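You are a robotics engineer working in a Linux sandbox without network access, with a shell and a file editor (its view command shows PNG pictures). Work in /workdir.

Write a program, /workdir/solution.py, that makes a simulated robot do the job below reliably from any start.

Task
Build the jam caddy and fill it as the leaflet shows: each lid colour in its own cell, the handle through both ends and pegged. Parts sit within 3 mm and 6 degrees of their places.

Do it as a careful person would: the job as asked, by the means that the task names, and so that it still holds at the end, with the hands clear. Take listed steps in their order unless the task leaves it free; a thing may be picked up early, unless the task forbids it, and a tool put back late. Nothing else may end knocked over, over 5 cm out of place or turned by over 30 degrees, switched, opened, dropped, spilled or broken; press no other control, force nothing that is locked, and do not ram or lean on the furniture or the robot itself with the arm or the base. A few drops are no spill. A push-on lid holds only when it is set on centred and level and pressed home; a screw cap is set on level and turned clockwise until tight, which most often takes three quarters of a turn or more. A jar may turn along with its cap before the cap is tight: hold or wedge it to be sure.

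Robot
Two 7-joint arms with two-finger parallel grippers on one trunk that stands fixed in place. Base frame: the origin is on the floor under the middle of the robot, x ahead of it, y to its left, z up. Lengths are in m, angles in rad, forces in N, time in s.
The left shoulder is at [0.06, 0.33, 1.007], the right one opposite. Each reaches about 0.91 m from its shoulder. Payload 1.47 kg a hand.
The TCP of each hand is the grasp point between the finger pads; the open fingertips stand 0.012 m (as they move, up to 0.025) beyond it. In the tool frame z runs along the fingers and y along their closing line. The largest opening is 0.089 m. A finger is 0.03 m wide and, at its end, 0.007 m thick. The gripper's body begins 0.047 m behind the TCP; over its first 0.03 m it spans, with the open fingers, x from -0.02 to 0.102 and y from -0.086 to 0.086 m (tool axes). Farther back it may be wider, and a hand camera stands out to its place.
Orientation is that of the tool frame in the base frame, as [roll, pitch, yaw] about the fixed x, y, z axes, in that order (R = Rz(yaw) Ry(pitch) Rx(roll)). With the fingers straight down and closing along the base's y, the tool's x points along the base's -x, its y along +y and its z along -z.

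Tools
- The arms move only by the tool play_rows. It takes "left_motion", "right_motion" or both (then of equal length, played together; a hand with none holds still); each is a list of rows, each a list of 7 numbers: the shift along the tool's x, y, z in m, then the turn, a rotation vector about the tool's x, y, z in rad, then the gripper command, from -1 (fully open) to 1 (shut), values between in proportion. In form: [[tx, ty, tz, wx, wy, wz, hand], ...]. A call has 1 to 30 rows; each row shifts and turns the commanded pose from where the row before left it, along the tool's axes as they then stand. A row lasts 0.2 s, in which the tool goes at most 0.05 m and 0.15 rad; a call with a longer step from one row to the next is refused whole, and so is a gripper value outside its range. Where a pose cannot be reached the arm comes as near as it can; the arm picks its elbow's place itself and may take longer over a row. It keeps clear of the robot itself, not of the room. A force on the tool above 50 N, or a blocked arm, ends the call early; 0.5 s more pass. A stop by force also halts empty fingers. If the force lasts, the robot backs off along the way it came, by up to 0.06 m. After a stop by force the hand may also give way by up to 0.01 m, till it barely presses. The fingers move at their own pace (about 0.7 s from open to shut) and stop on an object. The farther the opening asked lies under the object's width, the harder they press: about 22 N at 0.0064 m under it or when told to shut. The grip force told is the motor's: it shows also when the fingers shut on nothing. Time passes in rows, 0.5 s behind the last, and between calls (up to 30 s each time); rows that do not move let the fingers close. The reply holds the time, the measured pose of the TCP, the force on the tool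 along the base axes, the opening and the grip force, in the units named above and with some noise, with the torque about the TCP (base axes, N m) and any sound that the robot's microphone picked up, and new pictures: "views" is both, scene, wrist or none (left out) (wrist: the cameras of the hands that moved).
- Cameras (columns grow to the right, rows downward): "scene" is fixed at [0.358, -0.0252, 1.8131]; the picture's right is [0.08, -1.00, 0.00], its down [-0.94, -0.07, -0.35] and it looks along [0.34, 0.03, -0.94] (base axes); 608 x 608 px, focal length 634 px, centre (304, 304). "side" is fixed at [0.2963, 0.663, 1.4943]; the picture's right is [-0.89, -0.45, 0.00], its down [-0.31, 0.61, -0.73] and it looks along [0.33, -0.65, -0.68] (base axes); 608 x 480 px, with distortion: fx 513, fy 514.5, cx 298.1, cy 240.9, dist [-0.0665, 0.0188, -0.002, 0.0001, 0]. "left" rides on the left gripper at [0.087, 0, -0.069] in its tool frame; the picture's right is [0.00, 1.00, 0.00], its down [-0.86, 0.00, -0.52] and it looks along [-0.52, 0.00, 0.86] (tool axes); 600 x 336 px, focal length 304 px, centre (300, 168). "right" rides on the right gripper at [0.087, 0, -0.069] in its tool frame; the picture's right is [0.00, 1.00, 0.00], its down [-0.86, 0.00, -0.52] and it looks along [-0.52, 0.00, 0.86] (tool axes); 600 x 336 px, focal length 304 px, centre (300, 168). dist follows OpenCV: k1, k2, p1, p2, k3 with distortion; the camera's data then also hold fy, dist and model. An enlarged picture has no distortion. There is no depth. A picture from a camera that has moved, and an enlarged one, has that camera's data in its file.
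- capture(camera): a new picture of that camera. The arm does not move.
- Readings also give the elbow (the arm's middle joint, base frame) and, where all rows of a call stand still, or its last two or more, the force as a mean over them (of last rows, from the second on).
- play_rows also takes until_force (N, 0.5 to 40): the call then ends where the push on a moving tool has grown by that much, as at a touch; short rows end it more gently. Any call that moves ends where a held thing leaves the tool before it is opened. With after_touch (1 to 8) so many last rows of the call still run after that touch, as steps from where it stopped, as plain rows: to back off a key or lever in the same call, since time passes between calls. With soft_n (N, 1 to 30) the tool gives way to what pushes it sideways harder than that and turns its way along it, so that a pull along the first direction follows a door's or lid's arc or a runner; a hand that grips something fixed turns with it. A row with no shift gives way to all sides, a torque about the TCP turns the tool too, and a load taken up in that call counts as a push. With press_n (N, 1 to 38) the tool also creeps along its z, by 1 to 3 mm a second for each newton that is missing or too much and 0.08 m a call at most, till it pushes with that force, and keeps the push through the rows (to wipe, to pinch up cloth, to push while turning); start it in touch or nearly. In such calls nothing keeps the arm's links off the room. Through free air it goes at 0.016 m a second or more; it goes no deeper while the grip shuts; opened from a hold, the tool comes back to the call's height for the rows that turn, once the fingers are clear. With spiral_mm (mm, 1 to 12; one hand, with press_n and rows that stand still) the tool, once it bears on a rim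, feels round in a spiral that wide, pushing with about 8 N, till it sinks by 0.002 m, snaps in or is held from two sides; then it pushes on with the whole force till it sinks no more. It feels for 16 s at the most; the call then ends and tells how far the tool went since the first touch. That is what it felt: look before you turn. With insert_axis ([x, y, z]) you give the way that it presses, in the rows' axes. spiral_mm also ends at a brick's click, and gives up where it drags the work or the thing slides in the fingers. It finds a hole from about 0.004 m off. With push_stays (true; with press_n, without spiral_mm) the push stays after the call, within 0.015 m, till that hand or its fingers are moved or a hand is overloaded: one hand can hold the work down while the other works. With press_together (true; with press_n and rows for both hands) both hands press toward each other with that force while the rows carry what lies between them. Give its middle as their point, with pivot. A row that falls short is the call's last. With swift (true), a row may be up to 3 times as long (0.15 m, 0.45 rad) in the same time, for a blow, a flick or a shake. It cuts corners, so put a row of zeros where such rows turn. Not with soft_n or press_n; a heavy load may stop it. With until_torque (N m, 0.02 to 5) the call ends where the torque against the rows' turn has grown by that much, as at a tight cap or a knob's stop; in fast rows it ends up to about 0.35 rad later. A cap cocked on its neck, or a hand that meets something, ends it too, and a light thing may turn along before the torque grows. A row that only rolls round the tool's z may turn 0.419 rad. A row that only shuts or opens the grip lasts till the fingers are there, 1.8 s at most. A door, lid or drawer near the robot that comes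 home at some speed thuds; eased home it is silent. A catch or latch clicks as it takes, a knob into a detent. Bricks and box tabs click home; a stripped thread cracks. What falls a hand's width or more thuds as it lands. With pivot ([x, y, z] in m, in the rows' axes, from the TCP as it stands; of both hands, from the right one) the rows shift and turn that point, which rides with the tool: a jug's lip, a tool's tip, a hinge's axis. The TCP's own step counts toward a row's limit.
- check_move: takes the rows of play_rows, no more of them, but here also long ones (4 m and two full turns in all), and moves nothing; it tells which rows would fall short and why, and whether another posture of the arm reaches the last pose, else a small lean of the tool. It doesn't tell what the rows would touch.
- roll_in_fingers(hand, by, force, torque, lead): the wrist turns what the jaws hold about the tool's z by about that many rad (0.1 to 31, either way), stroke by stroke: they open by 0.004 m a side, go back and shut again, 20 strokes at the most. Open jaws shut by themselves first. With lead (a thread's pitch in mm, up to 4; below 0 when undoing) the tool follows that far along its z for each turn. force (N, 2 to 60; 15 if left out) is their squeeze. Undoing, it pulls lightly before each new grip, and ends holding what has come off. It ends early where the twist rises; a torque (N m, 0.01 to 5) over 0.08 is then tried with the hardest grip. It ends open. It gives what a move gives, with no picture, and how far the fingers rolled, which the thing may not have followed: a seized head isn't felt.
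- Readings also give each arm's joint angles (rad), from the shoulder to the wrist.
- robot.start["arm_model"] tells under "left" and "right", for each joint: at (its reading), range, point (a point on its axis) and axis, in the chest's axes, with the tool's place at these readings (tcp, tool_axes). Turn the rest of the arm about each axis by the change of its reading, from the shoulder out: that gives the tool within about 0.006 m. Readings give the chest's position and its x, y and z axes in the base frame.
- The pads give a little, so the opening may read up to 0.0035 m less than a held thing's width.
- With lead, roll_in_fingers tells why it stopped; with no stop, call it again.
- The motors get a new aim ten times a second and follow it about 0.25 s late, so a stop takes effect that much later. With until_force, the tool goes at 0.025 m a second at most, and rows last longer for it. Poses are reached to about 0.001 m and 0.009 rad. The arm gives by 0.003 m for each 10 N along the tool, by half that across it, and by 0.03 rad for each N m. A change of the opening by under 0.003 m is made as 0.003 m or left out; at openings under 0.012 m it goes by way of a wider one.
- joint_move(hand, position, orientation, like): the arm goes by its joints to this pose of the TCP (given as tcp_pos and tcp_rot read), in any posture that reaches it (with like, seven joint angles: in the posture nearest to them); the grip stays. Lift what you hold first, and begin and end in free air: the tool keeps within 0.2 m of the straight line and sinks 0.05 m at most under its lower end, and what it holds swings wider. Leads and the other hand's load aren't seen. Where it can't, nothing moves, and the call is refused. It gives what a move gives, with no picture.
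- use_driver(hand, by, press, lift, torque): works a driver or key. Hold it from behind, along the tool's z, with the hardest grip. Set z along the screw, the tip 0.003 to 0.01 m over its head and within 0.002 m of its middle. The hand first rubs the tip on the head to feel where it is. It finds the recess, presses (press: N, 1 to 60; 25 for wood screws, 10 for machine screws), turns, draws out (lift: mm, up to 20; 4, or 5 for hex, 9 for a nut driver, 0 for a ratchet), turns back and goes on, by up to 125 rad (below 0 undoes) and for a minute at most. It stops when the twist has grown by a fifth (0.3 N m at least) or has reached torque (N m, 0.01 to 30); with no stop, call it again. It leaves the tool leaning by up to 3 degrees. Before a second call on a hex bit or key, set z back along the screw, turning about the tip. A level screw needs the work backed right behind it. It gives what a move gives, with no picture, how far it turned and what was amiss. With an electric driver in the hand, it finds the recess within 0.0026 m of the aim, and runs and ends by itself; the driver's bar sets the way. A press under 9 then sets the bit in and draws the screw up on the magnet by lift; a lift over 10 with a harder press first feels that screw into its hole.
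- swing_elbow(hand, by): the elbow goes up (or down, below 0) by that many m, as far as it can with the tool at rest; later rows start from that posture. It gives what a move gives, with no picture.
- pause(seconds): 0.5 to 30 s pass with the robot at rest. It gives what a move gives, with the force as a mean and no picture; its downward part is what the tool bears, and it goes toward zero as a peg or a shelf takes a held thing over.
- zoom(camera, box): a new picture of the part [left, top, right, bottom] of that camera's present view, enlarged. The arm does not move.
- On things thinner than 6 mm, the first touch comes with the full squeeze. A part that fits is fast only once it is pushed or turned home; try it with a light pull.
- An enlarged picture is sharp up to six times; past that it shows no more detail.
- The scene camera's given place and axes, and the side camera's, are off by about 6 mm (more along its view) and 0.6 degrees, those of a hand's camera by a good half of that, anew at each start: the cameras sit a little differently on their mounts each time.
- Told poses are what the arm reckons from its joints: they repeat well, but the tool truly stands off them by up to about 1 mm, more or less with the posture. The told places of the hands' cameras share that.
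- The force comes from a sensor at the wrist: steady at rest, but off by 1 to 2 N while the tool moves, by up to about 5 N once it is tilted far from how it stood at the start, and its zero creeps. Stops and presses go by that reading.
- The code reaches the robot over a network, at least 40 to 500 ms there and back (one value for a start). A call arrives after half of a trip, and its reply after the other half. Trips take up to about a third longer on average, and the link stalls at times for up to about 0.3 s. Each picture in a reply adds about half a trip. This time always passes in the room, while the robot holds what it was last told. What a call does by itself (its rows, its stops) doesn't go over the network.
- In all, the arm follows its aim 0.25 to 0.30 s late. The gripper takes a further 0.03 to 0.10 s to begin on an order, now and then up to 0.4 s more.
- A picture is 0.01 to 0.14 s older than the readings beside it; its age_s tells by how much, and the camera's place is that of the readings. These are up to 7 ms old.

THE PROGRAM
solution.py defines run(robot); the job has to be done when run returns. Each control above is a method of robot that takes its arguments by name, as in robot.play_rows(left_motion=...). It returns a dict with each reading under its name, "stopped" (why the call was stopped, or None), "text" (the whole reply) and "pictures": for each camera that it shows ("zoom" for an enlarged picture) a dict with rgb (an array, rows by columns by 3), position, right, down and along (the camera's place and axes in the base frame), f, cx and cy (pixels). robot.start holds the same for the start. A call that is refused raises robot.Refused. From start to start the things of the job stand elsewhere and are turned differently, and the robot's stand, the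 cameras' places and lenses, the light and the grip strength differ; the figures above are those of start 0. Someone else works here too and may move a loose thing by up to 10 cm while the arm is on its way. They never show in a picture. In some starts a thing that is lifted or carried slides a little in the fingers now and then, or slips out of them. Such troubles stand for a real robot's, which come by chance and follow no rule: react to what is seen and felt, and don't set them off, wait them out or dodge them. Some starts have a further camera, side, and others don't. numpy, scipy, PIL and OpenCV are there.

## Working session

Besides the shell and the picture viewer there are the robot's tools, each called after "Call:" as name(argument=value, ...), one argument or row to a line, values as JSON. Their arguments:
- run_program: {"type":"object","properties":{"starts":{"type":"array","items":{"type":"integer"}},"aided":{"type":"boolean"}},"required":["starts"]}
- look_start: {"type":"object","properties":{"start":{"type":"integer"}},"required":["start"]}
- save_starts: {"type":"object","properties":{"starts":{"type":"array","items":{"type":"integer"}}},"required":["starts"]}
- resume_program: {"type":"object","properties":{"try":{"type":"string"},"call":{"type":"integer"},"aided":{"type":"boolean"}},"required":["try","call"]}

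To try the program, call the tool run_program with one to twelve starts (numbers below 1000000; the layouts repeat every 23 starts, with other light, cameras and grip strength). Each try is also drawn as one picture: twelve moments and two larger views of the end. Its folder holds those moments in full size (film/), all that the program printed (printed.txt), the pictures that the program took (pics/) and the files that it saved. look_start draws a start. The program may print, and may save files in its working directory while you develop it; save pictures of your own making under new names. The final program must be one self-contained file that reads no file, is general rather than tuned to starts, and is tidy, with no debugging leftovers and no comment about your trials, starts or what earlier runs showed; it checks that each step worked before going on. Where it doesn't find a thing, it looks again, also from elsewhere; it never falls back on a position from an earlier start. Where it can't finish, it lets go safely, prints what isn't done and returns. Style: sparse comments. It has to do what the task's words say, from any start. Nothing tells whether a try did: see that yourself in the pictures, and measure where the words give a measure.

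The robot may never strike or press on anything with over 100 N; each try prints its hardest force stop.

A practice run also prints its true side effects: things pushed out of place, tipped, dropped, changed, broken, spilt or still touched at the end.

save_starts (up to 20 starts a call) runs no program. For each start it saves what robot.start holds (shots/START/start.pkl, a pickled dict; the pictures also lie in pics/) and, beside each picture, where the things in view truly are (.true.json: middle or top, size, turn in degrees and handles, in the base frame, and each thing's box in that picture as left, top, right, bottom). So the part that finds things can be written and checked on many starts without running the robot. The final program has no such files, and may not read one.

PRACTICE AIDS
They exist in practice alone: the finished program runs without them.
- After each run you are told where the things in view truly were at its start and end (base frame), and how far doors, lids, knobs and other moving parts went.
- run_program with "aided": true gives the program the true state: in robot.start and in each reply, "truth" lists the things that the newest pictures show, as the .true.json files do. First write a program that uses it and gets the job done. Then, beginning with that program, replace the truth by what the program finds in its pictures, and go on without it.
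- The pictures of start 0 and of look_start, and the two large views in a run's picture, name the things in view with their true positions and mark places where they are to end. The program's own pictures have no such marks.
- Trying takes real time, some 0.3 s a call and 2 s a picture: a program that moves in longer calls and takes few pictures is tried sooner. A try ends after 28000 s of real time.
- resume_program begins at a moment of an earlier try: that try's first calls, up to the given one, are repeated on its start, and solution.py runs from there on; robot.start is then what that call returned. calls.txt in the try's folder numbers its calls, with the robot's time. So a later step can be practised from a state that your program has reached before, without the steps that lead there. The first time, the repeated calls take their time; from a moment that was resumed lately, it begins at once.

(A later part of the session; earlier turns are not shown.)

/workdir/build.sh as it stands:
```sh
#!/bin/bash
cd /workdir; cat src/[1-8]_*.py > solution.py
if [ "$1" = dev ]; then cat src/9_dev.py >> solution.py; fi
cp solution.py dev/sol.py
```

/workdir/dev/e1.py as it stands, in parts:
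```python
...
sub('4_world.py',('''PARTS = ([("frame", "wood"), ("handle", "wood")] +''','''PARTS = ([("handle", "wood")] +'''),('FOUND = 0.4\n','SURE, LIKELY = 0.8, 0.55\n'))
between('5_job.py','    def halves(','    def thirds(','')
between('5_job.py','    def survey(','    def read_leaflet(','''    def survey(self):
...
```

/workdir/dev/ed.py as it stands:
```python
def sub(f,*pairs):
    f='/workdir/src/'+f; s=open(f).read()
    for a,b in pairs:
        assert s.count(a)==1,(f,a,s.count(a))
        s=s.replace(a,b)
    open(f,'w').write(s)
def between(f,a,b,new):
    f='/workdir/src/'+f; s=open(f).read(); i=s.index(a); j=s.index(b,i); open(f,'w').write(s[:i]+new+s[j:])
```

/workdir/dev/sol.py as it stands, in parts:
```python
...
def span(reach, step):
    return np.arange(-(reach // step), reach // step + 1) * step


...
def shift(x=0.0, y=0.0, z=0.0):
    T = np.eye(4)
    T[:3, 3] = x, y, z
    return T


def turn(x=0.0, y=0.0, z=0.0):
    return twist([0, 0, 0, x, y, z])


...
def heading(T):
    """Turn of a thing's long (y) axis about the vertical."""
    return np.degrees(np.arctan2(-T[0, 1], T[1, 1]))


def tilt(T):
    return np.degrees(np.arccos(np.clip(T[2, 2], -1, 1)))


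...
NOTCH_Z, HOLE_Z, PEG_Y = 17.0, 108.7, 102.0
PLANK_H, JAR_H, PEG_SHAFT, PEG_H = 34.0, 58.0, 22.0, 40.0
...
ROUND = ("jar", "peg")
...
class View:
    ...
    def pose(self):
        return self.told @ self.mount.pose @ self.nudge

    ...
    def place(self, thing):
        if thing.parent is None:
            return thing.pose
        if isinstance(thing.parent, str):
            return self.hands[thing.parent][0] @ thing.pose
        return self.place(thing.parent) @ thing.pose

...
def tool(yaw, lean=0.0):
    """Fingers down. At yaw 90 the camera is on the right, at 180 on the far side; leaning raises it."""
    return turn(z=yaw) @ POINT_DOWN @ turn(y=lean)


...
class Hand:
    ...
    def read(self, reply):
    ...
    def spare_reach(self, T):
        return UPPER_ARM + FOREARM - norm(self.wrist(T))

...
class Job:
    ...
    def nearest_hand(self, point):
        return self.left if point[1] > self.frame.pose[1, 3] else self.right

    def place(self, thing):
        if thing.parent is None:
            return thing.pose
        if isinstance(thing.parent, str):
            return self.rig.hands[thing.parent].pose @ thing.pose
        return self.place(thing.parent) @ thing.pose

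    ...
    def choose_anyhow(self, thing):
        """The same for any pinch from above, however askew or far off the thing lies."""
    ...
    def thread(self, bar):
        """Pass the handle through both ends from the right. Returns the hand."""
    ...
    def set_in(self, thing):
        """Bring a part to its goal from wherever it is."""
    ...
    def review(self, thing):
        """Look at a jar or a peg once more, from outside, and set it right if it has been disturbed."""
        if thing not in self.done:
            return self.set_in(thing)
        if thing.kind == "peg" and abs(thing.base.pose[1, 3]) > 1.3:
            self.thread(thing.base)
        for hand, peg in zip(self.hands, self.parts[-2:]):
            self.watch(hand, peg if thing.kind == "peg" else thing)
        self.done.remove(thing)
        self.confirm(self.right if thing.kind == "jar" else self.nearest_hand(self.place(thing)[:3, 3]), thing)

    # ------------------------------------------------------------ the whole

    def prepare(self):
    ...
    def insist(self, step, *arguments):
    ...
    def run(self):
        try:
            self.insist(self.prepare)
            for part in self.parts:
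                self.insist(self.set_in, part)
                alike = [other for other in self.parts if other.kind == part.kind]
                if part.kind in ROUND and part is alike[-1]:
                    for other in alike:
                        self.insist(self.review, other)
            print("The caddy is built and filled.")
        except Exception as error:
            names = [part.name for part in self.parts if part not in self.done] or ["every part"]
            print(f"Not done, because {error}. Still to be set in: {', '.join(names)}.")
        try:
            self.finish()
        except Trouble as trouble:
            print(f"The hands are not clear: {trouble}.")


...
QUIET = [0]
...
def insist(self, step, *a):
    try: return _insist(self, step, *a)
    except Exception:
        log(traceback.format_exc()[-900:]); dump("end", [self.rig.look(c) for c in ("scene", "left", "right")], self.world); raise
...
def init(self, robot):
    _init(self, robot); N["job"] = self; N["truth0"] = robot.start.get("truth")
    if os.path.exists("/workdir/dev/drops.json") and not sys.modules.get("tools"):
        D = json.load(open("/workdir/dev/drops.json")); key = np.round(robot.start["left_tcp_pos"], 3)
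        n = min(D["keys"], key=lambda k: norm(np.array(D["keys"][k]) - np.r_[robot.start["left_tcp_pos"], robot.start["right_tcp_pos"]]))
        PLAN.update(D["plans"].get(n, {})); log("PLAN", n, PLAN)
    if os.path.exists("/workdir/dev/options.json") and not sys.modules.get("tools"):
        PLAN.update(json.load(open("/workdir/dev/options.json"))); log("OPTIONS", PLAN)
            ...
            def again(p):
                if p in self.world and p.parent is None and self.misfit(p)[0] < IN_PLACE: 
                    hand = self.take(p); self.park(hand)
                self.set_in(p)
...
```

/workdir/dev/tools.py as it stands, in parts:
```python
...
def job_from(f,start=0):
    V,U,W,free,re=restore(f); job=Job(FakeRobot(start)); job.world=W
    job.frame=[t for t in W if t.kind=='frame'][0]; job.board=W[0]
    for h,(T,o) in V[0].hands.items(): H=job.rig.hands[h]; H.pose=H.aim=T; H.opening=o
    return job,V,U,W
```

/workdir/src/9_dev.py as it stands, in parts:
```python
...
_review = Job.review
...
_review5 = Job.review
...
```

Call:
run_program(
  starts=[197,198,199,201,207,208,209,215],
  aided=true,
)

```text
start 197: the program ran to its end; ended at 711 s after 372 calls; force stops 0; side effects: none; picture: runs/043_start197/film.png
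truly, at the start (base frame, m): caddy frame middle [0.741, -0.035, 0.795], turned -89.0 degrees; side slat middle [0.585, 0.262, 0.748], turned -89.0 degrees; side slat middle [0.64, 0.263, 0.748], turned -89.0 degrees; long divider middle [0.698, 0.264, 0.748], turned -89.0 degrees; short divider middle [0.756, 0.335, 0.748], turned -89.0 degrees; short divider middle [0.759, 0.19, 0.748], turned -89.0 degrees; strawberry jam jar middle [0.687, -0.331, 0.76], turned -114.0 degrees; apricot jam jar middle [0.604, -0.418, 0.76], turned -97.0 degrees; plum jam jar middle [0.686, -0.246, 0.76], turned -80.0 degrees; gooseberry jam jar middle [0.602, -0.333, 0.76], turned -113.0 degrees; blueberry jam jar middle [0.689, -0.416, 0.76], turned -96.0 degrees; lemon jam jar middle [0.601, -0.248, 0.76], turned -79.0 degrees; handle bar middle [0.767, -0.325, 0.749], turned -89.0 degrees; peg middle [0.593, 0.122, 0.752], turned -89.0 degrees; peg middle [0.663, 0.123, 0.752], turned -89.0 degrees; cream work board middle [0.801, -0.034, 0.738], turned -89.0 degrees
truly, at the end (base frame, m): caddy frame middle [0.623, -0.041, 0.795], turned -90.0 degrees; side slat middle [0.585, 0.262, 0.748], turned -89.0 degrees; side slat middle [0.64, 0.263, 0.748], turned -89.0 degrees; long divider middle [0.698, 0.264, 0.748], turned -89.0 degrees; short divider middle [0.756, 0.335, 0.748], turned -89.0 degrees; short divider middle [0.759, 0.19, 0.748], turned -89.0 degrees; strawberry jam jar middle [0.687, -0.331, 0.76], turned -114.0 degrees; apricot jam jar middle [0.604, -0.418, 0.76], turned -97.0 degrees; plum jam jar middle [0.686, -0.246, 0.76], turned -80.0 degrees; gooseberry jam jar middle [0.602, -0.333, 0.76], turned -113.0 degrees; blueberry jam jar middle [0.689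, -0.416, 0.76], turned -96.0 degrees; lemon jam jar middle [0.601, -0.248, 0.76], turned -79.0 degrees; handle bar middle [0.622, -0.041, 0.838], turned 90.0 degrees; peg middle [0.622, 0.061, 0.844], turned -103.0 degrees; peg middle [0.622, -0.143, 0.844], turned -104.0 degrees; cream work board middle [0.801, -0.034, 0.738], turned -89.0 degrees
The caddy is built and filled.

start 198: the program ran to its end; ended at 597 s after 396 calls; force stops 0; side effects: none; picture: runs/043_start198/film.png
truly, at the start (base frame, m): caddy frame middle [0.738, -0.065, 0.795], turned -87.0 degrees; side slat middle [0.572, 0.226, 0.748], turned -87.0 degrees; side slat middle [0.627, 0.229, 0.748], turned -87.0 degrees; long divider middle [0.685, 0.233, 0.748], turned -87.0 degrees; short divider middle [0.74, 0.306, 0.748], turned -87.0 degrees; short divider middle [0.748, 0.161, 0.748], turned -87.0 degrees; strawberry jam jar middle [0.695, -0.363, 0.76], turned -112.0 degrees; apricot jam jar middle [0.614, -0.452, 0.76], turned -95.0 degrees; plum jam jar middle [0.69, -0.278, 0.76], turned -78.0 degrees; gooseberry jam jar middle [0.61, -0.367, 0.76], turned -111.0 degrees; blueberry jam jar middle [0.699, -0.448, 0.76], turned -94.0 degrees; lemon jam jar middle [0.605, -0.283, 0.76], turned -77.0 degrees; handle bar middle [0.774, -0.353, 0.749], turned -87.0 degrees; peg middle [0.585, 0.087, 0.752], turned -87.0 degrees; peg middle [0.654, 0.091, 0.752], turned -87.0 degrees
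truly, at the end (base frame, m): caddy frame middle [0.615, -0.066, 0.795], turned -90.0 degrees; side slat middle [0.572, 0.226, 0.748], turned -87.0 degrees; side slat middle [0.627, 0.229, 0.748], turned -87.0 degrees; long divider middle [0.685, 0.233, 0.748], turned -87.0 degrees; short divider middle [0.74, 0.306, 0.748], turned -87.0 degrees; short divider middle [0.748, 0.161, 0.748], turned -87.0 degrees; strawberry jam jar middle [0.695, -0.363, 0.76], turned -112.0 degrees; apricot jam jar middle [0.614, -0.452, 0.76], turned -95.0 degrees; plum jam jar middle [0.682, -0.199, 0.76], turned -78.0 degrees; gooseberry jam jar middle [0.61, -0.367, 0.76], turned -111.0 degrees; blueberry jam jar middle [0.699, -0.448, 0.76], turned -94.0 degrees; lemon jam jar middle [0.605, -0.283, 0.76], turned -77.0 degrees; handle bar middle [0.615, -0.067, 0.838], turned 90.0 degrees; peg middle [0.615, 0.035, 0.844], turned -79.0 degrees; peg middle [0.616, -0.168, 0.844], turned -125.0 degrees; cream work board middle [0.798, -0.062, 0.738], turned -87.0 degrees
The caddy is built and filled.

start 199: the program ran to its end; ended at 641 s after 414 calls; force stops 0; side effects: none; picture: runs/043_start199/film.png
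truly, at the start (base frame, m): caddy frame middle [0.734, 0.021, 0.795], turned -91.0 degrees; side slat middle [0.589, 0.323, 0.748], turned -91.0 degrees; side slat middle [0.644, 0.322, 0.748], turned -91.0 degrees; long divider middle [0.702, 0.321, 0.748], turned -91.0 degrees; short divider middle [0.762, 0.39, 0.748], turned -91.0 degrees; short divider middle [0.76, 0.245, 0.748], turned -91.0 degrees; strawberry jam jar middle [0.669, -0.273, 0.76], turned -116.0 degrees; apricot jam jar middle [0.582, -0.357, 0.76], turned -99.0 degrees; plum jam jar middle [0.67, -0.188, 0.76], turned -82.0 degrees; gooseberry jam jar middle [0.584, -0.272, 0.76], turned -115.0 degrees; blueberry jam jar middle [0.667, -0.358, 0.76], turned -98.0 degrees; lemon jam jar middle [0.585, -0.187, 0.76], turned -81.0 degrees; handle bar middle [0.749, -0.27, 0.749], turned -91.0 degrees; peg middle [0.591, 0.183, 0.752], turned -91.0 degrees; peg middle [0.661, 0.182, 0.752], turned -91.0 degrees; scrap tin middle [0.715, 0.71, 0.734], turned -90.0 degrees
truly, at the end (base frame, m): caddy frame middle [0.616, 0.02, 0.795], turned -88.0 degrees; side slat middle [0.589, 0.323, 0.748], turned -91.0 degrees; side slat middle [0.644, 0.322, 0.748], turned -91.0 degrees; long divider middle [0.702, 0.321, 0.748], turned -91.0 degrees; short divider middle [0.762, 0.39, 0.748], turned -91.0 degrees; short divider middle [0.76, 0.245, 0.748], turned -91.0 degrees; strawberry jam jar middle [0.669, -0.273, 0.76], turned -116.0 degrees; apricot jam jar middle [0.582, -0.357, 0.76], turned -99.0 degrees; plum jam jar middle [0.67, -0.188, 0.76], turned -82.0 degrees; gooseberry jam jar middle [0.584, -0.272, 0.76], turned -115.0 degrees; blueberry jam jar middle [0.667, -0.358,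 0.76], turned -98.0 degrees; lemon jam jar middle [0.585, -0.187, 0.76], turned -81.0 degrees; handle bar middle [0.617, 0.02, 0.838], turned -88.0 degrees; peg middle [0.614, 0.121, 0.844], turned -100.0 degrees; peg middle [0.619, -0.081, 0.844], turned -164.0 degrees; cream work board middle [0.794, 0.02, 0.738], turned -91.0 degrees
Trying again: the handle has slipped from the fingers.
The caddy is built and filled.

start 201: the program ran to its end; ended at 627 s after 399 calls; force stops 0; side effects: none; picture: runs/043_start201/film.png
truly, at the start (base frame, m): caddy frame middle [0.713, -0.066, 0.795], turned -91.0 degrees; side slat middle [0.567, 0.236, 0.748], turned -91.0 degrees; side slat middle [0.622, 0.236, 0.748], turned -91.0 degrees; long divider middle [0.68, 0.235, 0.748], turned -91.0 degrees; short divider middle [0.741, 0.304, 0.748], turned -91.0 degrees; short divider middle [0.738, 0.159, 0.748], turned -91.0 degrees; strawberry jam jar middle [0.648, -0.36, 0.76], turned -116.0 degrees; apricot jam jar middle [0.562, -0.444, 0.76], turned -99.0 degrees; plum jam jar middle [0.649, -0.275, 0.76], turned -82.0 degrees; gooseberry jam jar middle [0.563, -0.359, 0.76], turned -115.0 degrees; blueberry jam jar middle [0.647, -0.445, 0.76], turned -98.0 degrees; lemon jam jar middle [0.564, -0.274, 0.76], turned -81.0 degrees; handle bar middle [0.728, -0.356, 0.749], turned -91.0 degrees; peg middle [0.57, 0.096, 0.752], turned -91.0 degrees; peg middle [0.64, 0.095, 0.752], turned -91.0 degrees; cream work board middle [0.773, -0.067, 0.738], turned -91.0 degrees
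truly, at the end (base frame, m): caddy frame middle [0.59, -0.061, 0.795], turned -90.0 degrees; side slat middle [0.567, 0.236, 0.748], turned -91.0 degrees; side slat middle [0.622, 0.236, 0.748], turned -91.0 degrees; long divider middle [0.68, 0.235, 0.748], turned -91.0 degrees; short divider middle [0.741, 0.304, 0.748], turned -91.0 degrees; short divider middle [0.738, 0.159, 0.748], turned -91.0 degrees; strawberry jam jar middle [0.648, -0.36, 0.76], turned -116.0 degrees; apricot jam jar middle [0.562, -0.444, 0.76], turned -99.0 degrees; plum jam jar middle [0.649, -0.275, 0.76], turned -82.0 degrees; gooseberry jam jar middle [0.563, -0.359, 0.76], turned -115.0 degrees; blueberry jam jar middle [0.647, -0.445, 0.76], turned -98.0 degrees; lemon jam jar middle [0.564, -0.274, 0.76], turned -81.0 degrees; handle bar middle [0.59, -0.062, 0.838], turned 91.0 degrees; peg middle [0.589, 0.04, 0.844], turned -88.0 degrees; peg middle [0.591, -0.163, 0.844], turned -104.0 degrees; cream work board middle [0.773, -0.067, 0.738], turned -91.0 degrees
The caddy is built and filled.

start 207: the program ran to its end; ended at 591 s after 386 calls; force stops 0; side effects: none; picture: runs/043_start207/film.png
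truly, at the start (base frame, m): caddy frame middle [0.746, 0.0, 0.795], turned -91.0 degrees; side slat middle [0.599, 0.302, 0.748], turned -91.0 degrees; side slat middle [0.654, 0.301, 0.748], turned -91.0 degrees; long divider middle [0.712, 0.301, 0.748], turned -91.0 degrees; short divider middle [0.772, 0.37, 0.748], turned -91.0 degrees; short divider middle [0.771, 0.225, 0.748], turned -91.0 degrees; strawberry jam jar middle [0.683, -0.294, 0.76], turned -116.0 degrees; apricot jam jar middle [0.597, -0.378, 0.76], turned -99.0 degrees; plum jam jar middle [0.684, -0.209, 0.76], turned -82.0 degrees; gooseberry jam jar middle [0.598, -0.293, 0.76], turned -115.0 degrees; blueberry jam jar middle [0.682, -0.379, 0.76], turned -98.0 degrees; lemon jam jar middle [0.599, -0.208, 0.76], turned -81.0 degrees; handle bar middle [0.763, -0.29, 0.749], turned -91.0 degrees; peg middle [0.603, 0.162, 0.752], turned -91.0 degrees; peg middle [0.673, 0.161, 0.752], turned -91.0 degrees
truly, at the end (base frame, m): caddy frame middle [0.631, -0.005, 0.795], turned -90.0 degrees; side slat middle [0.599, 0.302, 0.748], turned -91.0 degrees; side slat middle [0.654, 0.301, 0.748], turned -91.0 degrees; long divider middle [0.712, 0.301, 0.748], turned -91.0 degrees; short divider middle [0.772, 0.37, 0.748], turned -91.0 degrees; short divider middle [0.771, 0.225, 0.748], turned -91.0 degrees; strawberry jam jar middle [0.683, -0.294, 0.76], turned -116.0 degrees; apricot jam jar middle [0.597, -0.378, 0.76], turned -99.0 degrees; plum jam jar middle [0.684, -0.209, 0.76], turned -82.0 degrees; gooseberry jam jar middle [0.598, -0.293, 0.76], turned -115.0 degrees; blueberry jam jar middle [0.682, -0.379, 0.76], turned -98.0 degrees; lemon jam jar middle [0.599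, -0.208, 0.76], turned -81.0 degrees; handle bar middle [0.632, -0.005, 0.838], turned -90.0 degrees; peg middle [0.611, 0.1, 0.738], turned -71.0 degrees; peg middle [0.632, -0.107, 0.844], turned 23.0 degrees; cream work board middle [0.806, 0.0, 0.738], turned -91.0 degrees
The caddy is built and filled.

start 208: the program ran to its end; ended at 574 s after 366 calls; force stops 0; side effects: none; picture: runs/043_start208/film.png
truly, at the start (base frame, m): caddy frame middle [0.743, 0.02, 0.795], turned -87.0 degrees; side slat middle [0.576, 0.311, 0.748], turned -87.0 degrees; side slat middle [0.631, 0.314, 0.748], turned -87.0 degrees; long divider middle [0.689, 0.317, 0.748], turned -87.0 degrees; short divider middle [0.744, 0.39, 0.748], turned -87.0 degrees; short divider middle [0.752, 0.245, 0.748], turned -87.0 degrees; strawberry jam jar middle [0.7, -0.278, 0.76], turned -112.0 degrees; apricot jam jar middle [0.62, -0.368, 0.76], turned -95.0 degrees; plum jam jar middle [0.695, -0.193, 0.76], turned -78.0 degrees; gooseberry jam jar middle [0.615, -0.283, 0.76], turned -111.0 degrees; blueberry jam jar middle [0.705, -0.363, 0.76], turned -94.0 degrees; lemon jam jar middle [0.61, -0.198, 0.76], turned -77.0 degrees; handle bar middle [0.779, -0.269, 0.749], turned -87.0 degrees; peg middle [0.589, 0.171, 0.752], turned -87.0 degrees; peg middle [0.659, 0.175, 0.752], turned -87.0 degrees
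truly, at the end (base frame, m): caddy frame middle [0.616, 0.017, 0.795], turned -89.0 degrees; side slat middle [0.576, 0.311, 0.748], turned -87.0 degrees; side slat middle [0.631, 0.314, 0.748], turned -87.0 degrees; long divider middle [0.689, 0.317, 0.748], turned -87.0 degrees; short divider middle [0.744, 0.39, 0.748], turned -87.0 degrees; short divider middle [0.752, 0.245, 0.748], turned -87.0 degrees; strawberry jam jar middle [0.7, -0.278, 0.76], turned -112.0 degrees; apricot jam jar middle [0.62, -0.368, 0.76], turned -95.0 degrees; plum jam jar middle [0.695, -0.194, 0.76], turned -78.0 degrees; gooseberry jam jar middle [0.615, -0.283, 0.76], turned -111.0 degrees; blueberry jam jar middle [0.705, -0.363, 0.76], turned -94.0 degrees; lemon jam jar middle [0.61, -0.198, 0.76], turned -77.0 degrees; handle bar middle [0.616, 0.018, 0.838], turned -88.0 degrees; peg middle [0.613, 0.12, 0.844], turned -101.0 degrees; peg middle [0.619, -0.084, 0.844], turned -178.0 degrees; cream work board middle [0.803, 0.023, 0.738], turned -87.0 degrees
The caddy is built and filled.

start 209: the program ran to its end; ended at 553 s after 366 calls; force stops 0; side effects: none; picture: runs/043_start209/film.png
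truly, at the start (base frame, m): caddy frame middle [0.716, 0.061, 0.795], turned -89.0 degrees; side slat middle [0.559, 0.357, 0.748], turned -89.0 degrees; side slat middle [0.614, 0.359, 0.748], turned -89.0 degrees; long divider middle [0.672, 0.36, 0.748], turned -89.0 degrees; short divider middle [0.73, 0.431, 0.748], turned -89.0 degrees; short divider middle [0.733, 0.286, 0.748], turned -89.0 degrees; strawberry jam jar middle [0.662, -0.236, 0.76], turned -114.0 degrees; apricot jam jar middle [0.579, -0.322, 0.76], turned -97.0 degrees; plum jam jar middle [0.66, -0.151, 0.76], turned -80.0 degrees; gooseberry jam jar middle [0.577, -0.237, 0.76], turned -113.0 degrees; blueberry jam jar middle [0.664, -0.321, 0.76], turned -96.0 degrees; lemon jam jar middle [0.575, -0.152, 0.76], turned -79.0 degrees; handle bar middle [0.742, -0.229, 0.749], turned -89.0 degrees; peg middle [0.567, 0.218, 0.752], turned -89.0 degrees; peg middle [0.637, 0.219, 0.752], turned -89.0 degrees
truly, at the end (base frame, m): caddy frame middle [0.591, 0.058, 0.795], turned -90.0 degrees; side slat middle [0.559, 0.357, 0.748], turned -89.0 degrees; side slat middle [0.614, 0.359, 0.748], turned -89.0 degrees; long divider middle [0.672, 0.36, 0.748], turned -89.0 degrees; short divider middle [0.73, 0.431, 0.748], turned -89.0 degrees; short divider middle [0.733, 0.286, 0.748], turned -89.0 degrees; strawberry jam jar middle [0.662, -0.236, 0.76], turned -114.0 degrees; apricot jam jar middle [0.579, -0.322, 0.76], turned -97.0 degrees; plum jam jar middle [0.66, -0.151, 0.76], turned -80.0 degrees; gooseberry jam jar middle [0.577, -0.237, 0.76], turned -113.0 degrees; blueberry jam jar middle [0.664, -0.321, 0.76], turned -96.0 degrees; lemon jam jar middle [0.575, -0.152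, 0.76], turned -79.0 degrees; handle bar middle [0.591, 0.058, 0.838], turned -90.0 degrees; peg middle [0.591, 0.16, 0.844], turned -102.0 degrees; peg middle [0.59, -0.043, 0.844], turned 180.0 degrees; cream work board middle [0.776, 0.062, 0.738], turned -89.0 degrees
The caddy is built and filled.

start 215: the program ran to its end; ended at 622 s after 384 calls; force stops 0; side effects: none; picture: runs/043_start215/film.png
truly, at the start (base frame, m): caddy frame middle [0.732, -0.077, 0.795], turned -93.0 degrees; side slat middle [0.601, 0.232, 0.748], turned -93.0 degrees; side slat middle [0.656, 0.228, 0.748], turned -93.0 degrees; long divider middle [0.714, 0.225, 0.748], turned -93.0 degrees; short divider middle [0.777, 0.291, 0.748], turned -93.0 degrees; short divider middle [0.768, 0.146, 0.748], turned -93.0 degrees; strawberry jam jar middle [0.655, -0.368, 0.76], turned -118.0 degrees; apricot jam jar middle [0.565, -0.447, 0.76], turned -101.0 degrees; plum jam jar middle [0.66, -0.283, 0.76], turned -84.0 degrees; gooseberry jam jar middle [0.57, -0.363, 0.76], turned -117.0 degrees; blueberry jam jar middle [0.65, -0.453, 0.76], turned -100.0 degrees; lemon jam jar middle [0.575, -0.278, 0.76], turned -83.0 degrees; handle bar middle [0.735, -0.368, 0.749], turned -93.0 degrees; peg middle [0.597, 0.092, 0.752], turned -93.0 degrees; peg middle [0.667, 0.087, 0.752], turned -93.0 degrees; cream work board middle [0.792, -0.081, 0.738], turned -93.0 degrees
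truly, at the end (base frame, m): caddy frame middle [0.614, -0.07, 0.795], turned -90.0 degrees; side slat middle [0.601, 0.232, 0.748], turned -93.0 degrees; side slat middle [0.656, 0.228, 0.748], turned -93.0 degrees; long divider middle [0.714, 0.225, 0.748], turned -93.0 degrees; short divider middle [0.777, 0.291, 0.748], turned -93.0 degrees; short divider middle [0.768, 0.146, 0.748], turned -93.0 degrees; strawberry jam jar middle [0.655, -0.368, 0.76], turned -118.0 degrees; apricot jam jar middle [0.565, -0.447, 0.76], turned -101.0 degrees; plum jam jar middle [0.66, -0.283, 0.76], turned -84.0 degrees; gooseberry jam jar middle [0.57, -0.363, 0.76], turned -117.0 degrees; blueberry jam jar middle [0.65, -0.453, 0.76], turned -100.0 degrees; lemon jam jar middle [0.575, -0.278, 0.76], turned -83.0 degrees; handle bar middle [0.614, -0.069, 0.838], turned 90.0 degrees; peg middle [0.613, 0.033, 0.844], turned -100.0 degrees; peg middle [0.613, -0.171, 0.844], turned -105.0 degrees; cream work board middle [0.792, -0.081, 0.738], turned -93.0 degrees
The caddy is built and filled.
```

```bash
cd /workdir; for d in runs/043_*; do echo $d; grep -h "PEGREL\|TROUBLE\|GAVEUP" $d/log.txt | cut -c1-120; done
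```

```text
runs/043_start197
PEGREL level 0.2 -0.1 0.7 peg 0.0 0.0 -1.0 -2.0 bar 0.0 0.0 0.0 off 0.0 0.0 z 844.0
PEGREL level 0.5 0.4 -0.1 peg 0.0 0.0 -1.0 0.0 bar 0.0 0.0 0.0 off 0.0 1.0 z 844.0
PEGREL level -0.0 -1.0 0.6 peg 0.0 0.0 -1.0 -2.0 bar 0.0 -1.0 0.0 off 0.0 0.0 z 844.0
PEGREL level -0.4 0.7 0.6 peg 0.0 0.0 -1.0 -1.0 bar 0.0 0.0 -1.0 off 0.0 1.0 z 844.0
PEGREL level -0.6 0.7 0.8 peg 0.0 0.0 -1.0 -1.0 bar 0.0 0.0 0.0 off 0.0 1.0 z 844.0
PEGREL level -0.3 -0.0 0.5 peg 0.0 0.0 -1.0 -1.0 bar 0.0 0.0 0.0 off -1.0 0.0 z 844.0
runs/043_start198
PEGREL level -0.1 0.0 0.8 peg 0.0 1.0 -2.0 -1.0 bar 0.0 0.0 0.0 off -1.0 2.0 z 844.0
PEGREL level -0.1 -0.9 -0.2 peg 0.0 0.0 -1.0 0.0 bar 0.0 0.0 0.0 off 0.0 0.0 z 844.0
PEGREL level -0.3 0.0 -0.2 peg 0.0 0.0 -1.0 -1.0 bar 0.0 0.0 0.0 off 0.0 2.0 z 844.0
PEGREL level 0.4 0.9 0.2 peg 0.0 0.0 -1.0 -1.0 bar 0.0 0.0 0.0 off 0.0 0.0 z 844.0
PEGREL level 0.8 0.4 2.0 peg 0.0 0.0 0.0 0.0 bar 0.0 0.0 0.0 off 0.0 2.0 z 844.0
PEGREL level -0.7 0.6 1.0 peg 1.0 0.0 -2.0 -1.0 bar 0.0 0.0 0.0 off 1.0 -1.0 z 844.0
runs/043_start199
TROUBLE the handle has slipped from the fingers
PEGREL level 0.1 -0.6 0.5 peg 0.0 0.0 -1.0 0.0 bar 0.0 0.0 0.0 off 0.0 0.0 z 844.0
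PEGREL level 1.8 0.3 0.5 peg 0.0 0.0 -1.0 -1.0 bar 0.0 0.0 0.0 off 0.0 0.0 z 844.0
PEGREL level 0.2 1.0 0.3 peg 0.0 0.0 -1.0 -1.0 bar 0.0 0.0 0.0 off 0.0 0.0 z 844.0
PEGREL level 0.2 -0.0 -0.5 peg 0.0 0.0 -1.0 -1.0 bar 0.0 0.0 0.0 off 0.0 -1.0 z 844.0
PEGREL level 0.6 0.2 0.1 peg 0.0 0.0 -1.0 -1.0 bar 0.0 0.0 0.0 off 0.0 2.0 z 844.0
PEGREL level 0.4 0.3 0.3 peg 0.0 0.0 -1.0 -2.0 bar 0.0 0.0 0.0 off 1.0 0.0 z 844.0
runs/043_start201
PEGREL level -0.5 0.4 0.0 peg 0.0 0.0 -1.0 -1.0 bar 0.0 0.0 0.0 off 0.0 2.0 z 844.0
PEGREL level -0.6 0.2 -0.2 peg 0.0 0.0 -1.0 -1.0 bar 0.0 0.0 0.0 off 0.0 0.0 z 844.0
PEGREL level 0.3 -0.3 -0.1 peg 0.0 0.0 -1.0 -1.0 bar 0.0 0.0 0.0 off 0.0 1.0 z 844.0
PEGREL level -0.4 -0.6 0.3 peg -1.0 0.0 -1.0 -2.0 bar 0.0 0.0 0.0 off 0.0 -1.0 z 844.0
PEGREL level 0.8 0.8 0.4 peg 0.0 0.0 -2.0 -1.0 bar 0.0 0.0 0.0 off 0.0 2.0 z 844.0
PEGREL level 0.9 0.4 0.4 peg 0.0 0.0 -1.0 -1.0 bar 0.0 0.0 0.0 off 0.0 -1.0 z 844.0
runs/043_start207
PEGREL level -0.3 -0.3 0.5 peg 0.0 0.0 -1.0 -1.0 bar 0.0 0.0 0.0 off 0.0 1.0 z 844.0
PEGREL level -0.5 -1.6 0.1 peg 0.0 0.0 -1.0 -1.0 bar 0.0 0.0 0.0 off 0.0 0.0 z 844.0
PEGREL level -0.0 1.6 0.1 peg 0.0 -1.0 -1.0 -2.0 bar 0.0 0.0 0.0 off 0.0 1.0 z 844.0
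PEGREL level 0.8 0.6 0.5 peg 0.0 0.0 0.0 0.0 bar 0.0 0.0 0.0 off 1.0 0.0 z 844.0
PEGREL level -0.0 0.1 0.3 peg 0.0 0.0 -1.0 -2.0 bar 0.0 0.0 0.0 off 1.0 0.0 z 844.0
PEGREL level 0.1 -0.9 0.2 peg 0.0 0.0 -1.0 -3.0 bar 0.0 0.0 0.0 off 0.0 -2.0 z 844.0
runs/043_start208
PEGREL level 0.2 0.1 -0.2 peg 0.0 0.0 -1.0 0.0 bar 0.0 0.0 0.0 off 0.0 0.0 z 844.0
PEGREL level 1.4 0.2 1.9 peg 0.0 0.0 -1.0 -2.0 bar 0.0 0.0 0.0 off 0.0 1.0 z 844.0
PEGREL level 0.4 0.4 0.1 peg 0.0 0.0 -1.0 -1.0 bar 0.0 0.0 0.0 off 0.0 2.0 z 844.0
PEGREL level -0.4 1.4 0.7 peg 0.0 0.0 -1.0 -1.0 bar 0.0 0.0 0.0 off 0.0 1.0 z 844.0
PEGREL level -0.0 -0.5 0.0 peg -1.0 1.0 -1.0 -1.0 bar 0.0 0.0 0.0 off 0.0 1.0 z 844.0
PEGREL level 0.2 0.5 0.2 peg 0.0 0.0 -1.0 -1.0 bar 0.0 0.0 0.0 off 0.0 1.0 z 844.0
runs/043_start209
PEGREL level 0.0 0.4 0.3 peg 0.0 0.0 -1.0 0.0 bar 0.0 0.0 0.0 off 0.0 0.0 z 844.0
PEGREL level 1.3 -0.3 0.6 peg 0.0 0.0 -1.0 -1.0 bar 0.0 0.0 0.0 off 0.0 0.0 z 844.0
PEGREL level -0.3 0.0 -0.1 peg 0.0 0.0 -1.0 0.0 bar 0.0 0.0 0.0 off -1.0 -1.0 z 844.0
PEGREL level 0.0 0.6 0.4 peg 0.0 0.0 -1.0 -1.0 bar 0.0 0.0 0.0 off -1.0 1.0 z 844.0
PEGREL level 1.1 -0.6 0.3 peg 0.0 0.0 -1.0 -2.0 bar 0.0 0.0 0.0 off 0.0 1.0 z 844.0
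PEGREL level 0.1 0.3 0.3 peg -1.0 0.0 -1.0 -1.0 bar 0.0 0.0 0.0 off 0.0 0.0 z 844.0
runs/043_start215
PEGREL level 0.1 -0.9 0.1 peg 0.0 0.0 -1.0 -1.0 bar 0.0 0.0 0.0 off 0.0 0.0 z 844.0
PEGREL level 0.4 0.2 0.5 peg 0.0 0.0 -1.0 0.0 bar 0.0 0.0 0.0 off 0.0 0.0 z 844.0
PEGREL level 0.3 -0.0 1.4 peg 0.0 0.0 -1.0 0.0 bar 0.0 0.0 0.0 off 0.0 0.0 z 844.0
PEGREL level -0.5 0.4 -0.3 peg -1.0 0.0 -1.0 -3.0 bar 0.0 0.0 0.0 off 0.0 0.0 z 844.0
PEGREL level 0.8 -0.2 -0.2 peg 0.0 0.0 0.0 0.0 bar 0.0 0.0 0.0 off 0.0 -1.0 z 844.0
PEGREL level -0.3 -0.4 0.2 peg 0.0 0.0 -1.0 -2.0 bar 0.0 0.0 -1.0 off 0.0 1.0 z 844.0
```

```bash
cd /workdir; tail -62 runs/043_start207/log.txt | cut -c1-220
```

```text
  #334 play_ r (617.7,-110.0,913.9 h-165.02 t172.1) w13.9 F[ 0.22  0.01 -0.52] sp138 j7 0.1 ey-263   
  #335 play_ r (617.6,-110.3,897.9 h-165.02 t172.1) w13.9 F[ 0.17  0.   -0.37] sp143 j7 0.1 ey-257 3  
  #336 play_ r (617.6,-110.1,896.1 h-165.02 t172.1) w13.9 F[ 0.04  0.09 -0.51] sp143 j7 0.1 ey-257 3  
   eased True
sink_peg right peg [call 336, 904s]
  #337 play_ r (617.6,-111.1,896.4 h-165.00 t172.1) w13.9 F[ 0.1  0.1 -0.6] sp143 j7 0.1 ey-257 4  
  #338 play_ r (617.3,-111.1,893.1 h-165.02 t172.1) w13.9 F[ 0.3 -0.3 -0.3] sp144 j7 0.1 ey-257 3  
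  #339 play_ r (631.2,-123.1,893.2 h-89.84 t172.2) w13.9 F[ 0.2 -0.2 -0.6] sp113 j7 -1.3 ey-286 6  
  #340 play_ r (631.4,-123.5,879.1 h-89.90 t172.2) w13.9 F[ 0.   0.1 -0.1] sp117 j7 -1.3 ey-285 3  
release right handle [call 341, 918s]
  #342 play_ r (631.4,-123.4,879.1 h-89.90 t172.2) w21.7 F[ 0.18  0.06 -0.33] sp116 j7 -1.3 ey-285   
  #343 play_ r (631.4,-123.3,929.0 h-89.90 t172.2) w21.7 F[ 0.1 -0.1 -0.9] sp104 j7 -1.3 ey-288   
  #344 play_ r (631.4,-123.2,928.8 h-89.90 t172.2) w88.7 F[ 0.35 -0.2  -0.67] sp104 j7 -1.3 ey-288   
PEGREL level 0.1 -0.9 0.2 peg 0.0 0.0 -1.0 -3.0 bar 0.0 0.0 0.0 off 0.0 -2.0 z 844.0
 settle frame 0.79 0.71 d[-0.5  -0.3  -0.9   0.    0.    0.39]
 fit56 frame 0.90/1055.5 d[ 1.14 -0.08  0.23 -0.   -0.   -0.21] nudge 0.25 0.78 0.33
 fit57 frame 0.90/1054.0 d[-0.05  0.08  0.08 -0.   -0.   -0.01] handle 0.95/349.3941125496954 d[-0.08 -0.05 -0.02  0.    0.31  0.01] peg 0.99/123.0 d[0.11 0.35 0.   0.32 0.01 0.02] nudge 0.32 0.63 0.66
   =>  peg (-1.2,-101.9,-6.0 h0.00 t0.7) misfit 1.2
review peg [call 348, 927s]
  #349 play_ l (614.0,230.3,981.0 h-83.80 t156.4) w88.7 F[-1.1 -0.5 -0.2] sp147 j7 1.5 ey320   
  #350 play_ r (615.3,-237.0,978.8 h89.82 t157.0) w88.7 F[ 0.4 -0.2 -0.4] sp135 j7 1.3 ey-304   
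  #351 play_ r (614.3,-240.9,979.7 h83.47 t156.2) w88.7 F[ 0.3 -0.1 -0.7] sp148 j7 1.4 ey-307   
 fit58 frame 0.94/1906.0 d[ 0.13  0.37 -0.   -0.    0.   -0.01] nudge 0.16 1.35 0.54
 fit59 frame 0.94/1908.0 d[ 0.07 -0.01 -0.   -0.    0.   -0.01] handle 0.95/557.3941125496954 d[ 0.02  0.   -0.03  0.06 -0.26  0.02] peg 0.90/91.0 d[ 0.05  0.02 -0.11  0.14 -0.02  0.02] nudge 0.20 1.61 1.35
   =>  peg (-0.8,102.4,-6.0 h0.00 t0.6) misfit 1.3
review peg [call 354, 941s]
thread handle [call 354, 941s]
take_end handle [call 354, 941s]
  #355 play_ l (543.8,114.7,967.5 h-62.41 t160.6) w88.7 F[-0.4  0.3 -0.6] sp233 j7 2.3 ey311   
  #356 play_ r (633.3,-129.8,913.8 h-96.04 t170.8) w88.7 F[ 0.2 -0.1 -0.7] sp107 j7 -1.2 ey-292   
  #357 play_ r (633.5,-126.1,896.4 h-89.74 t169.3) w88.7 F[ 0.2  0.2 -0.1] sp106 j7 -1.4 ey-289   
  #358 play_ r (633.3,-126.0,896.2 h-89.74 t169.3) w29.5 F[ 0.22  0.13 -0.48] sp106 j7 -1.4 ey-289   
  #359 play_ r (633.1,-125.6,854.7 h-89.72 t169.3) w29.5 F[ 0.3 -0.1 -0.5] sp114 j7 -1.4 ey-287 6  
  #360 play_ r (632.5,-125.7,855.8 h-89.70 t169.5) w16.1 F[ 0.26 -0.07 -0.47] sp116 j7 -1.4 ey-287   
  #361 play_ r (631.5,-125.2,856.4 h-89.71 t169.8) w16.1 F[ 0.7  0.2 -0.9] sp124 j7 -1.4 ey-287 8  
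  #362 play_ r (631.8,-124.2,856.6 h-89.71 t169.8) w16.1 F[ 0.5  0.1 -0.7] sp123 j7 -1.4 ey-287 10  
 fit60 frame 0.93/1258.5 d[-0.07  0.15  0.2  -0.    0.    0.02] nudge 0.27 1.19 0.58
 fit61 frame 0.93/1226.0 d[-0.03  0.06  0.04 -0.   -0.    0.  ] handle 0.94/421.3941125496954 d[ 0.08 -0.18 -0.11 -0.08 -0.21 -0.06] nudge 0.35 1.25 1.11
release right frame [call 365, 970s]
  #366 play_ r (631.8,-124.3,856.6 h-89.71 t169.8) w24.5 F[ 0.41  0.09 -0.52] sp123 j7 -1.4 ey-287   thud
  #367 play_ r (631.7,-124.8,906.9 h-89.71 t169.8) w24.5 F[ 0.3  0.1 -0.7] sp112 j7 -1.3 ey-290   
  #368 play_ r (631.7,-124.7,906.8 h-89.71 t169.8) w88.7 F[ 0.2   0.08 -0.75] sp112 j7 -1.3 ey-290   
  #369 play_ l (614.6,229.9,980.7 h-83.79 t156.1) w88.7 F[-1.1 -0.4 -0.6] sp147 j7 1.5 ey320   
  #370 play_ r (614.8,-236.9,978.0 h89.64 t157.2) w88.7 F[ 0.5  0.2 -0.8] sp135 j7 1.4 ey-306   
  #371 play_ r (614.4,-240.9,980.5 h83.31 t156.2) w88.7 F[ 0.4  0.  -1. ] sp146 j7 1.4 ey-309   
 fit62 frame 0.94/1911.5 d[ 0.19  0.26  0.17 -0.    0.    0.02] nudge 0.22 0.70 0.53
 fit63 frame 0.94/1911.5 d[ 0.02  0.07  0.11 -0.    0.    0.01] handle 0.94/560.3941125496954 d[ 0.04  0.02  0.02 -0.02 -0.28 -0.03] peg 0.90/114.0 d[ 0.57 -0.08 -0.09  0.07 -0.37  0.09] nudge 0.39 0.89 1.60
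   =>  peg (-0.0,-102.4,-6.0 h0.00 t0.5) misfit 0.4
finish  [call 374, 997s]
clear_hands  [call 374, 997s]
  #375 play_ r (614.4,-240.9,980.6 h83.37 t156.2) w88.7 F[ 0.56 -0.13 -0.79] sp146 j7 1.4 ey-309   
  #376 play_ r (614.4,-240.9,980.6 h83.37 t156.2) w88.7 F[ 0.55 -0.1  -0.79] sp146 j7 1.4 ey-309 10  
  #377 play_ r (400.7,-149.5,909.0 h-90.10 t179.8) w88.7 F[ 0.5 -0.2 -0.5] sp306 j7 -1.1 ey-341   
  #378 play_ r (400.6,-149.6,908.9 h-90.10 t179.9) w88.7 F[ 0.54 -0.08 -0.56] sp306 j7 -1.1 ey-340   
  #379 joint r (400.3,-150.0,850.3 h-90.10 t179.9) w88.7 F[ 0.4  0.  -0.4] sp327 j7 -1.1 ey-321   
  #380 play_ r (400.0,-150.2,849.7 h-90.10 t179.9) w88.7 F[ 0.43  0.04 -0.69] sp328 j7 -1.1 ey-321   
  #381 play_ l (614.5,229.8,980.7 h-83.75 t156.1) w88.7 F[-1.15 -0.42 -0.53] sp148 j7 1.5 ey320   
  #382 play_ l (614.5,229.8,980.7 h-83.75 t156.1) w88.7 F[-1.19 -0.45 -0.51] sp148 j7 1.5 ey320 10  
  #383 play_ l (399.5,150.5,907.6 h89.87 t179.8) w88.7 F[0.  0.  0.1] sp308 j7 -1.1 ey327   
  #384 play_ l (399.5,150.6,907.5 h89.87 t179.7) w88.7 F[ 0.07 -0.11  0.31] sp309 j7 -1.1 ey327   
  #385 joint l (400.3,149.7,849.3 h89.87 t179.8) w88.7 F[-0.3  0.4  0.4] sp328 j7 -1.1 ey318   
  #386 play_ l (400.4,149.8,849.8 h89.87 t179.7) w88.7 F[-0.13  0.47  0.34] sp328 j7 -1.1 ey319   
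```

```bash
cd /workdir
cat > /tmp/e.py <<'EOF'
import sys; sys.path.insert(0,'/workdir/dev')
from ed import *
sub('5_job.py',
('''        """Look at a jar or a peg once more, from outside, and set it right if it has been disturbed."""
        if thing not in self.done:
            return self.set_in(thing)
        if thing.kind == "peg" and abs(thing.base.pose[1, 3]) > 1.3:
            self.thread(thing.base)
''','''        """Look at a jar or a peg once more, from outside. Tells whether it had to be set in again."""
        if thing not in self.done:
            self.set_in(thing)
            return True
'''),
('''self.nearest_hand(self.place(thing)[:3, 3]), thing)

''','''self.nearest_hand(self.place(thing)[:3, 3]), thing)
        return False

'''),
('''                if part.kind in ROUND and part is alike[-1]:
                    for other in alike:
                        self.insist(self.review, other)
''','''                while part.kind in ROUND and part is alike[-1] and any(self.insist(self.review, other) for other in alike):
                    print(f"Looking at the {part.kind}s again.")
'''),
)
EOF
cat > dev/t94.py <<'EOF'
from tools import *
import sol; sol.QUIET[0]=9
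sol.log=lambda *a:0
job,V,U,W=job_from('/workdir/runs/042_start191/sight057.pkl')
print(job.board.pose[:3,3])
W[:]=[t for t in W if t.kind in('board','frame','handle','peg','holder')]
for h in job.hands: h.pose=h.aim=shift(400,150*h.sign,850)@tool(180-90*h.sign)
bar=[t for t in W if t.kind=='handle'][0]; bar.goal=shift(z=HOLE_Z-8); peg=U[0]; peg.home=peg.pose[:3,3]
peg.base,peg.goal=bar,shift(0,-PEG_Y,16-PEG_SHAFT)
for x,y in eval(sys.argv[1]):
    out=[]
    for a in (0,45,90):
        peg.pose=job.board.pose@shift(x,y,6.8)@turn(z=a)@turn(x=90)@shift(z=-25); t0=time.time()
        try:
            r=job.choose_anyhow(peg); out.append(f'{r[0].side[0]} w{r[1]:.0f} h{heading(r[2]):.0f} t{tilt(r[2]):.0f} sp{r[0].spare_reach(r[2]):.0f} {time.time()-t0:.0f}s')
        except Exception as e: out.append(f'none {time.time()-t0:.0f}s')
    print(x,y,out,flush=True)
EOF
cd dev; timeout 550 python3 t94.py "[(20,0),(66,-90),(66,0),(66,150),(120,300),(200,330)]"
```

```text
[800.5  -38.94 731.  ]
20 0 ['r w40 h178 t140 sp39 2s', 'l w6 h133 t140 sp30 2s', 'l w6 h178 t140 sp27 1s']
66 -90 ['none 2s', 'none 1s', 'r w13 h178 t140 sp36 2s']
66 0 ['none 1s', 'none 1s', 'r w6 h178 t140 sp19 1s']
66 150 ['l w40 h178 t140 sp22 2s', 'l w6 h133 t140 sp20 1s', 'l w13 h178 t140 sp24 2s']
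120 300 ['none 1s', 'none 1s', 'l w6 h178 t140 sp13 1s']
200 330 ['none 1s', 'none 1s', 'none 1s']
```

```bash
cd /workdir; python3 - <<'EOF'
s=open('/tmp/e.py').read()
i=s.index("('''                if part.kind in ROUND and part is alike[-1]:")
s=s[:i]+"""('''                alike = [other for other in self.parts if other.kind == part.kind]
                if part.kind in ROUND and part is alike[-1]:
                    for other in alike:
                        self.insist(self.review, other)
''','''                alike = [other for other in self.parts if other.kind == part.kind]
                if part.kind in ROUND and part is alike[-1]:
                    for _ in range(3):  # Setting one right may disturb another.
                        if not any([self.insist(self.review, other) for other in alike]):
                            break
'''),
('itertools.product(places, (0, 15, -15), span(40, 20))','itertools.product(places, (0, 15, -15), (*span(40, 20), 54, -54))'),
('(lean / 30) ** 2 + abs(roll) / 8','min(2, (lean / 30) ** 2) + abs(roll) / 8'),
)
sub('9_dev.py',('''    _review(self, peg)
    if peg is''','''    r = _review(self, peg)
    if peg is'''),('''        for p in self.parts[-2:]: self.insist(self.review, p)
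''','''        for p in self.parts[-2:]: self.insist(self.review, p)
    return r
'''),('''    _review5(self, thing)
''','''    return _review5(self, thing)
'''))
"""
exec(s)
EOF
./build.sh dev; cd dev; timeout 550 python3 t94.py "[(20,0),(66,-90),(66,0),(66,150),(120,300),(200,330),(100,-260),(180,-330)]"
```

```text
[800.5  -38.94 731.  ]
20 0 ['r w40 h178 t140 sp39 2s', 'l w6 h133 t140 sp30 2s', 'l w6 h178 t140 sp27 2s']
66 -90 ['none 2s', 'none 2s', 'r w13 h178 t140 sp36 2s']
66 0 ['none 2s', 'none 2s', 'r w6 h178 t140 sp19 2s']
66 150 ['l w40 h178 t140 sp22 2s', 'l w6 h133 t140 sp20 2s', 'l w13 h178 t140 sp24 2s']
120 300 ['none 2s', 'none 2s', 'l w6 h178 t140 sp13 2s']
200 330 ['none 2s', 'none 2s', 'none 2s']
100 -260 ['none 2s', 'r w40 h-152 t140 sp24 2s', 'r w19 h-152 t140 sp14 2s']
180 -330 ['none 2s', 'none 2s', 'none 2s']
```

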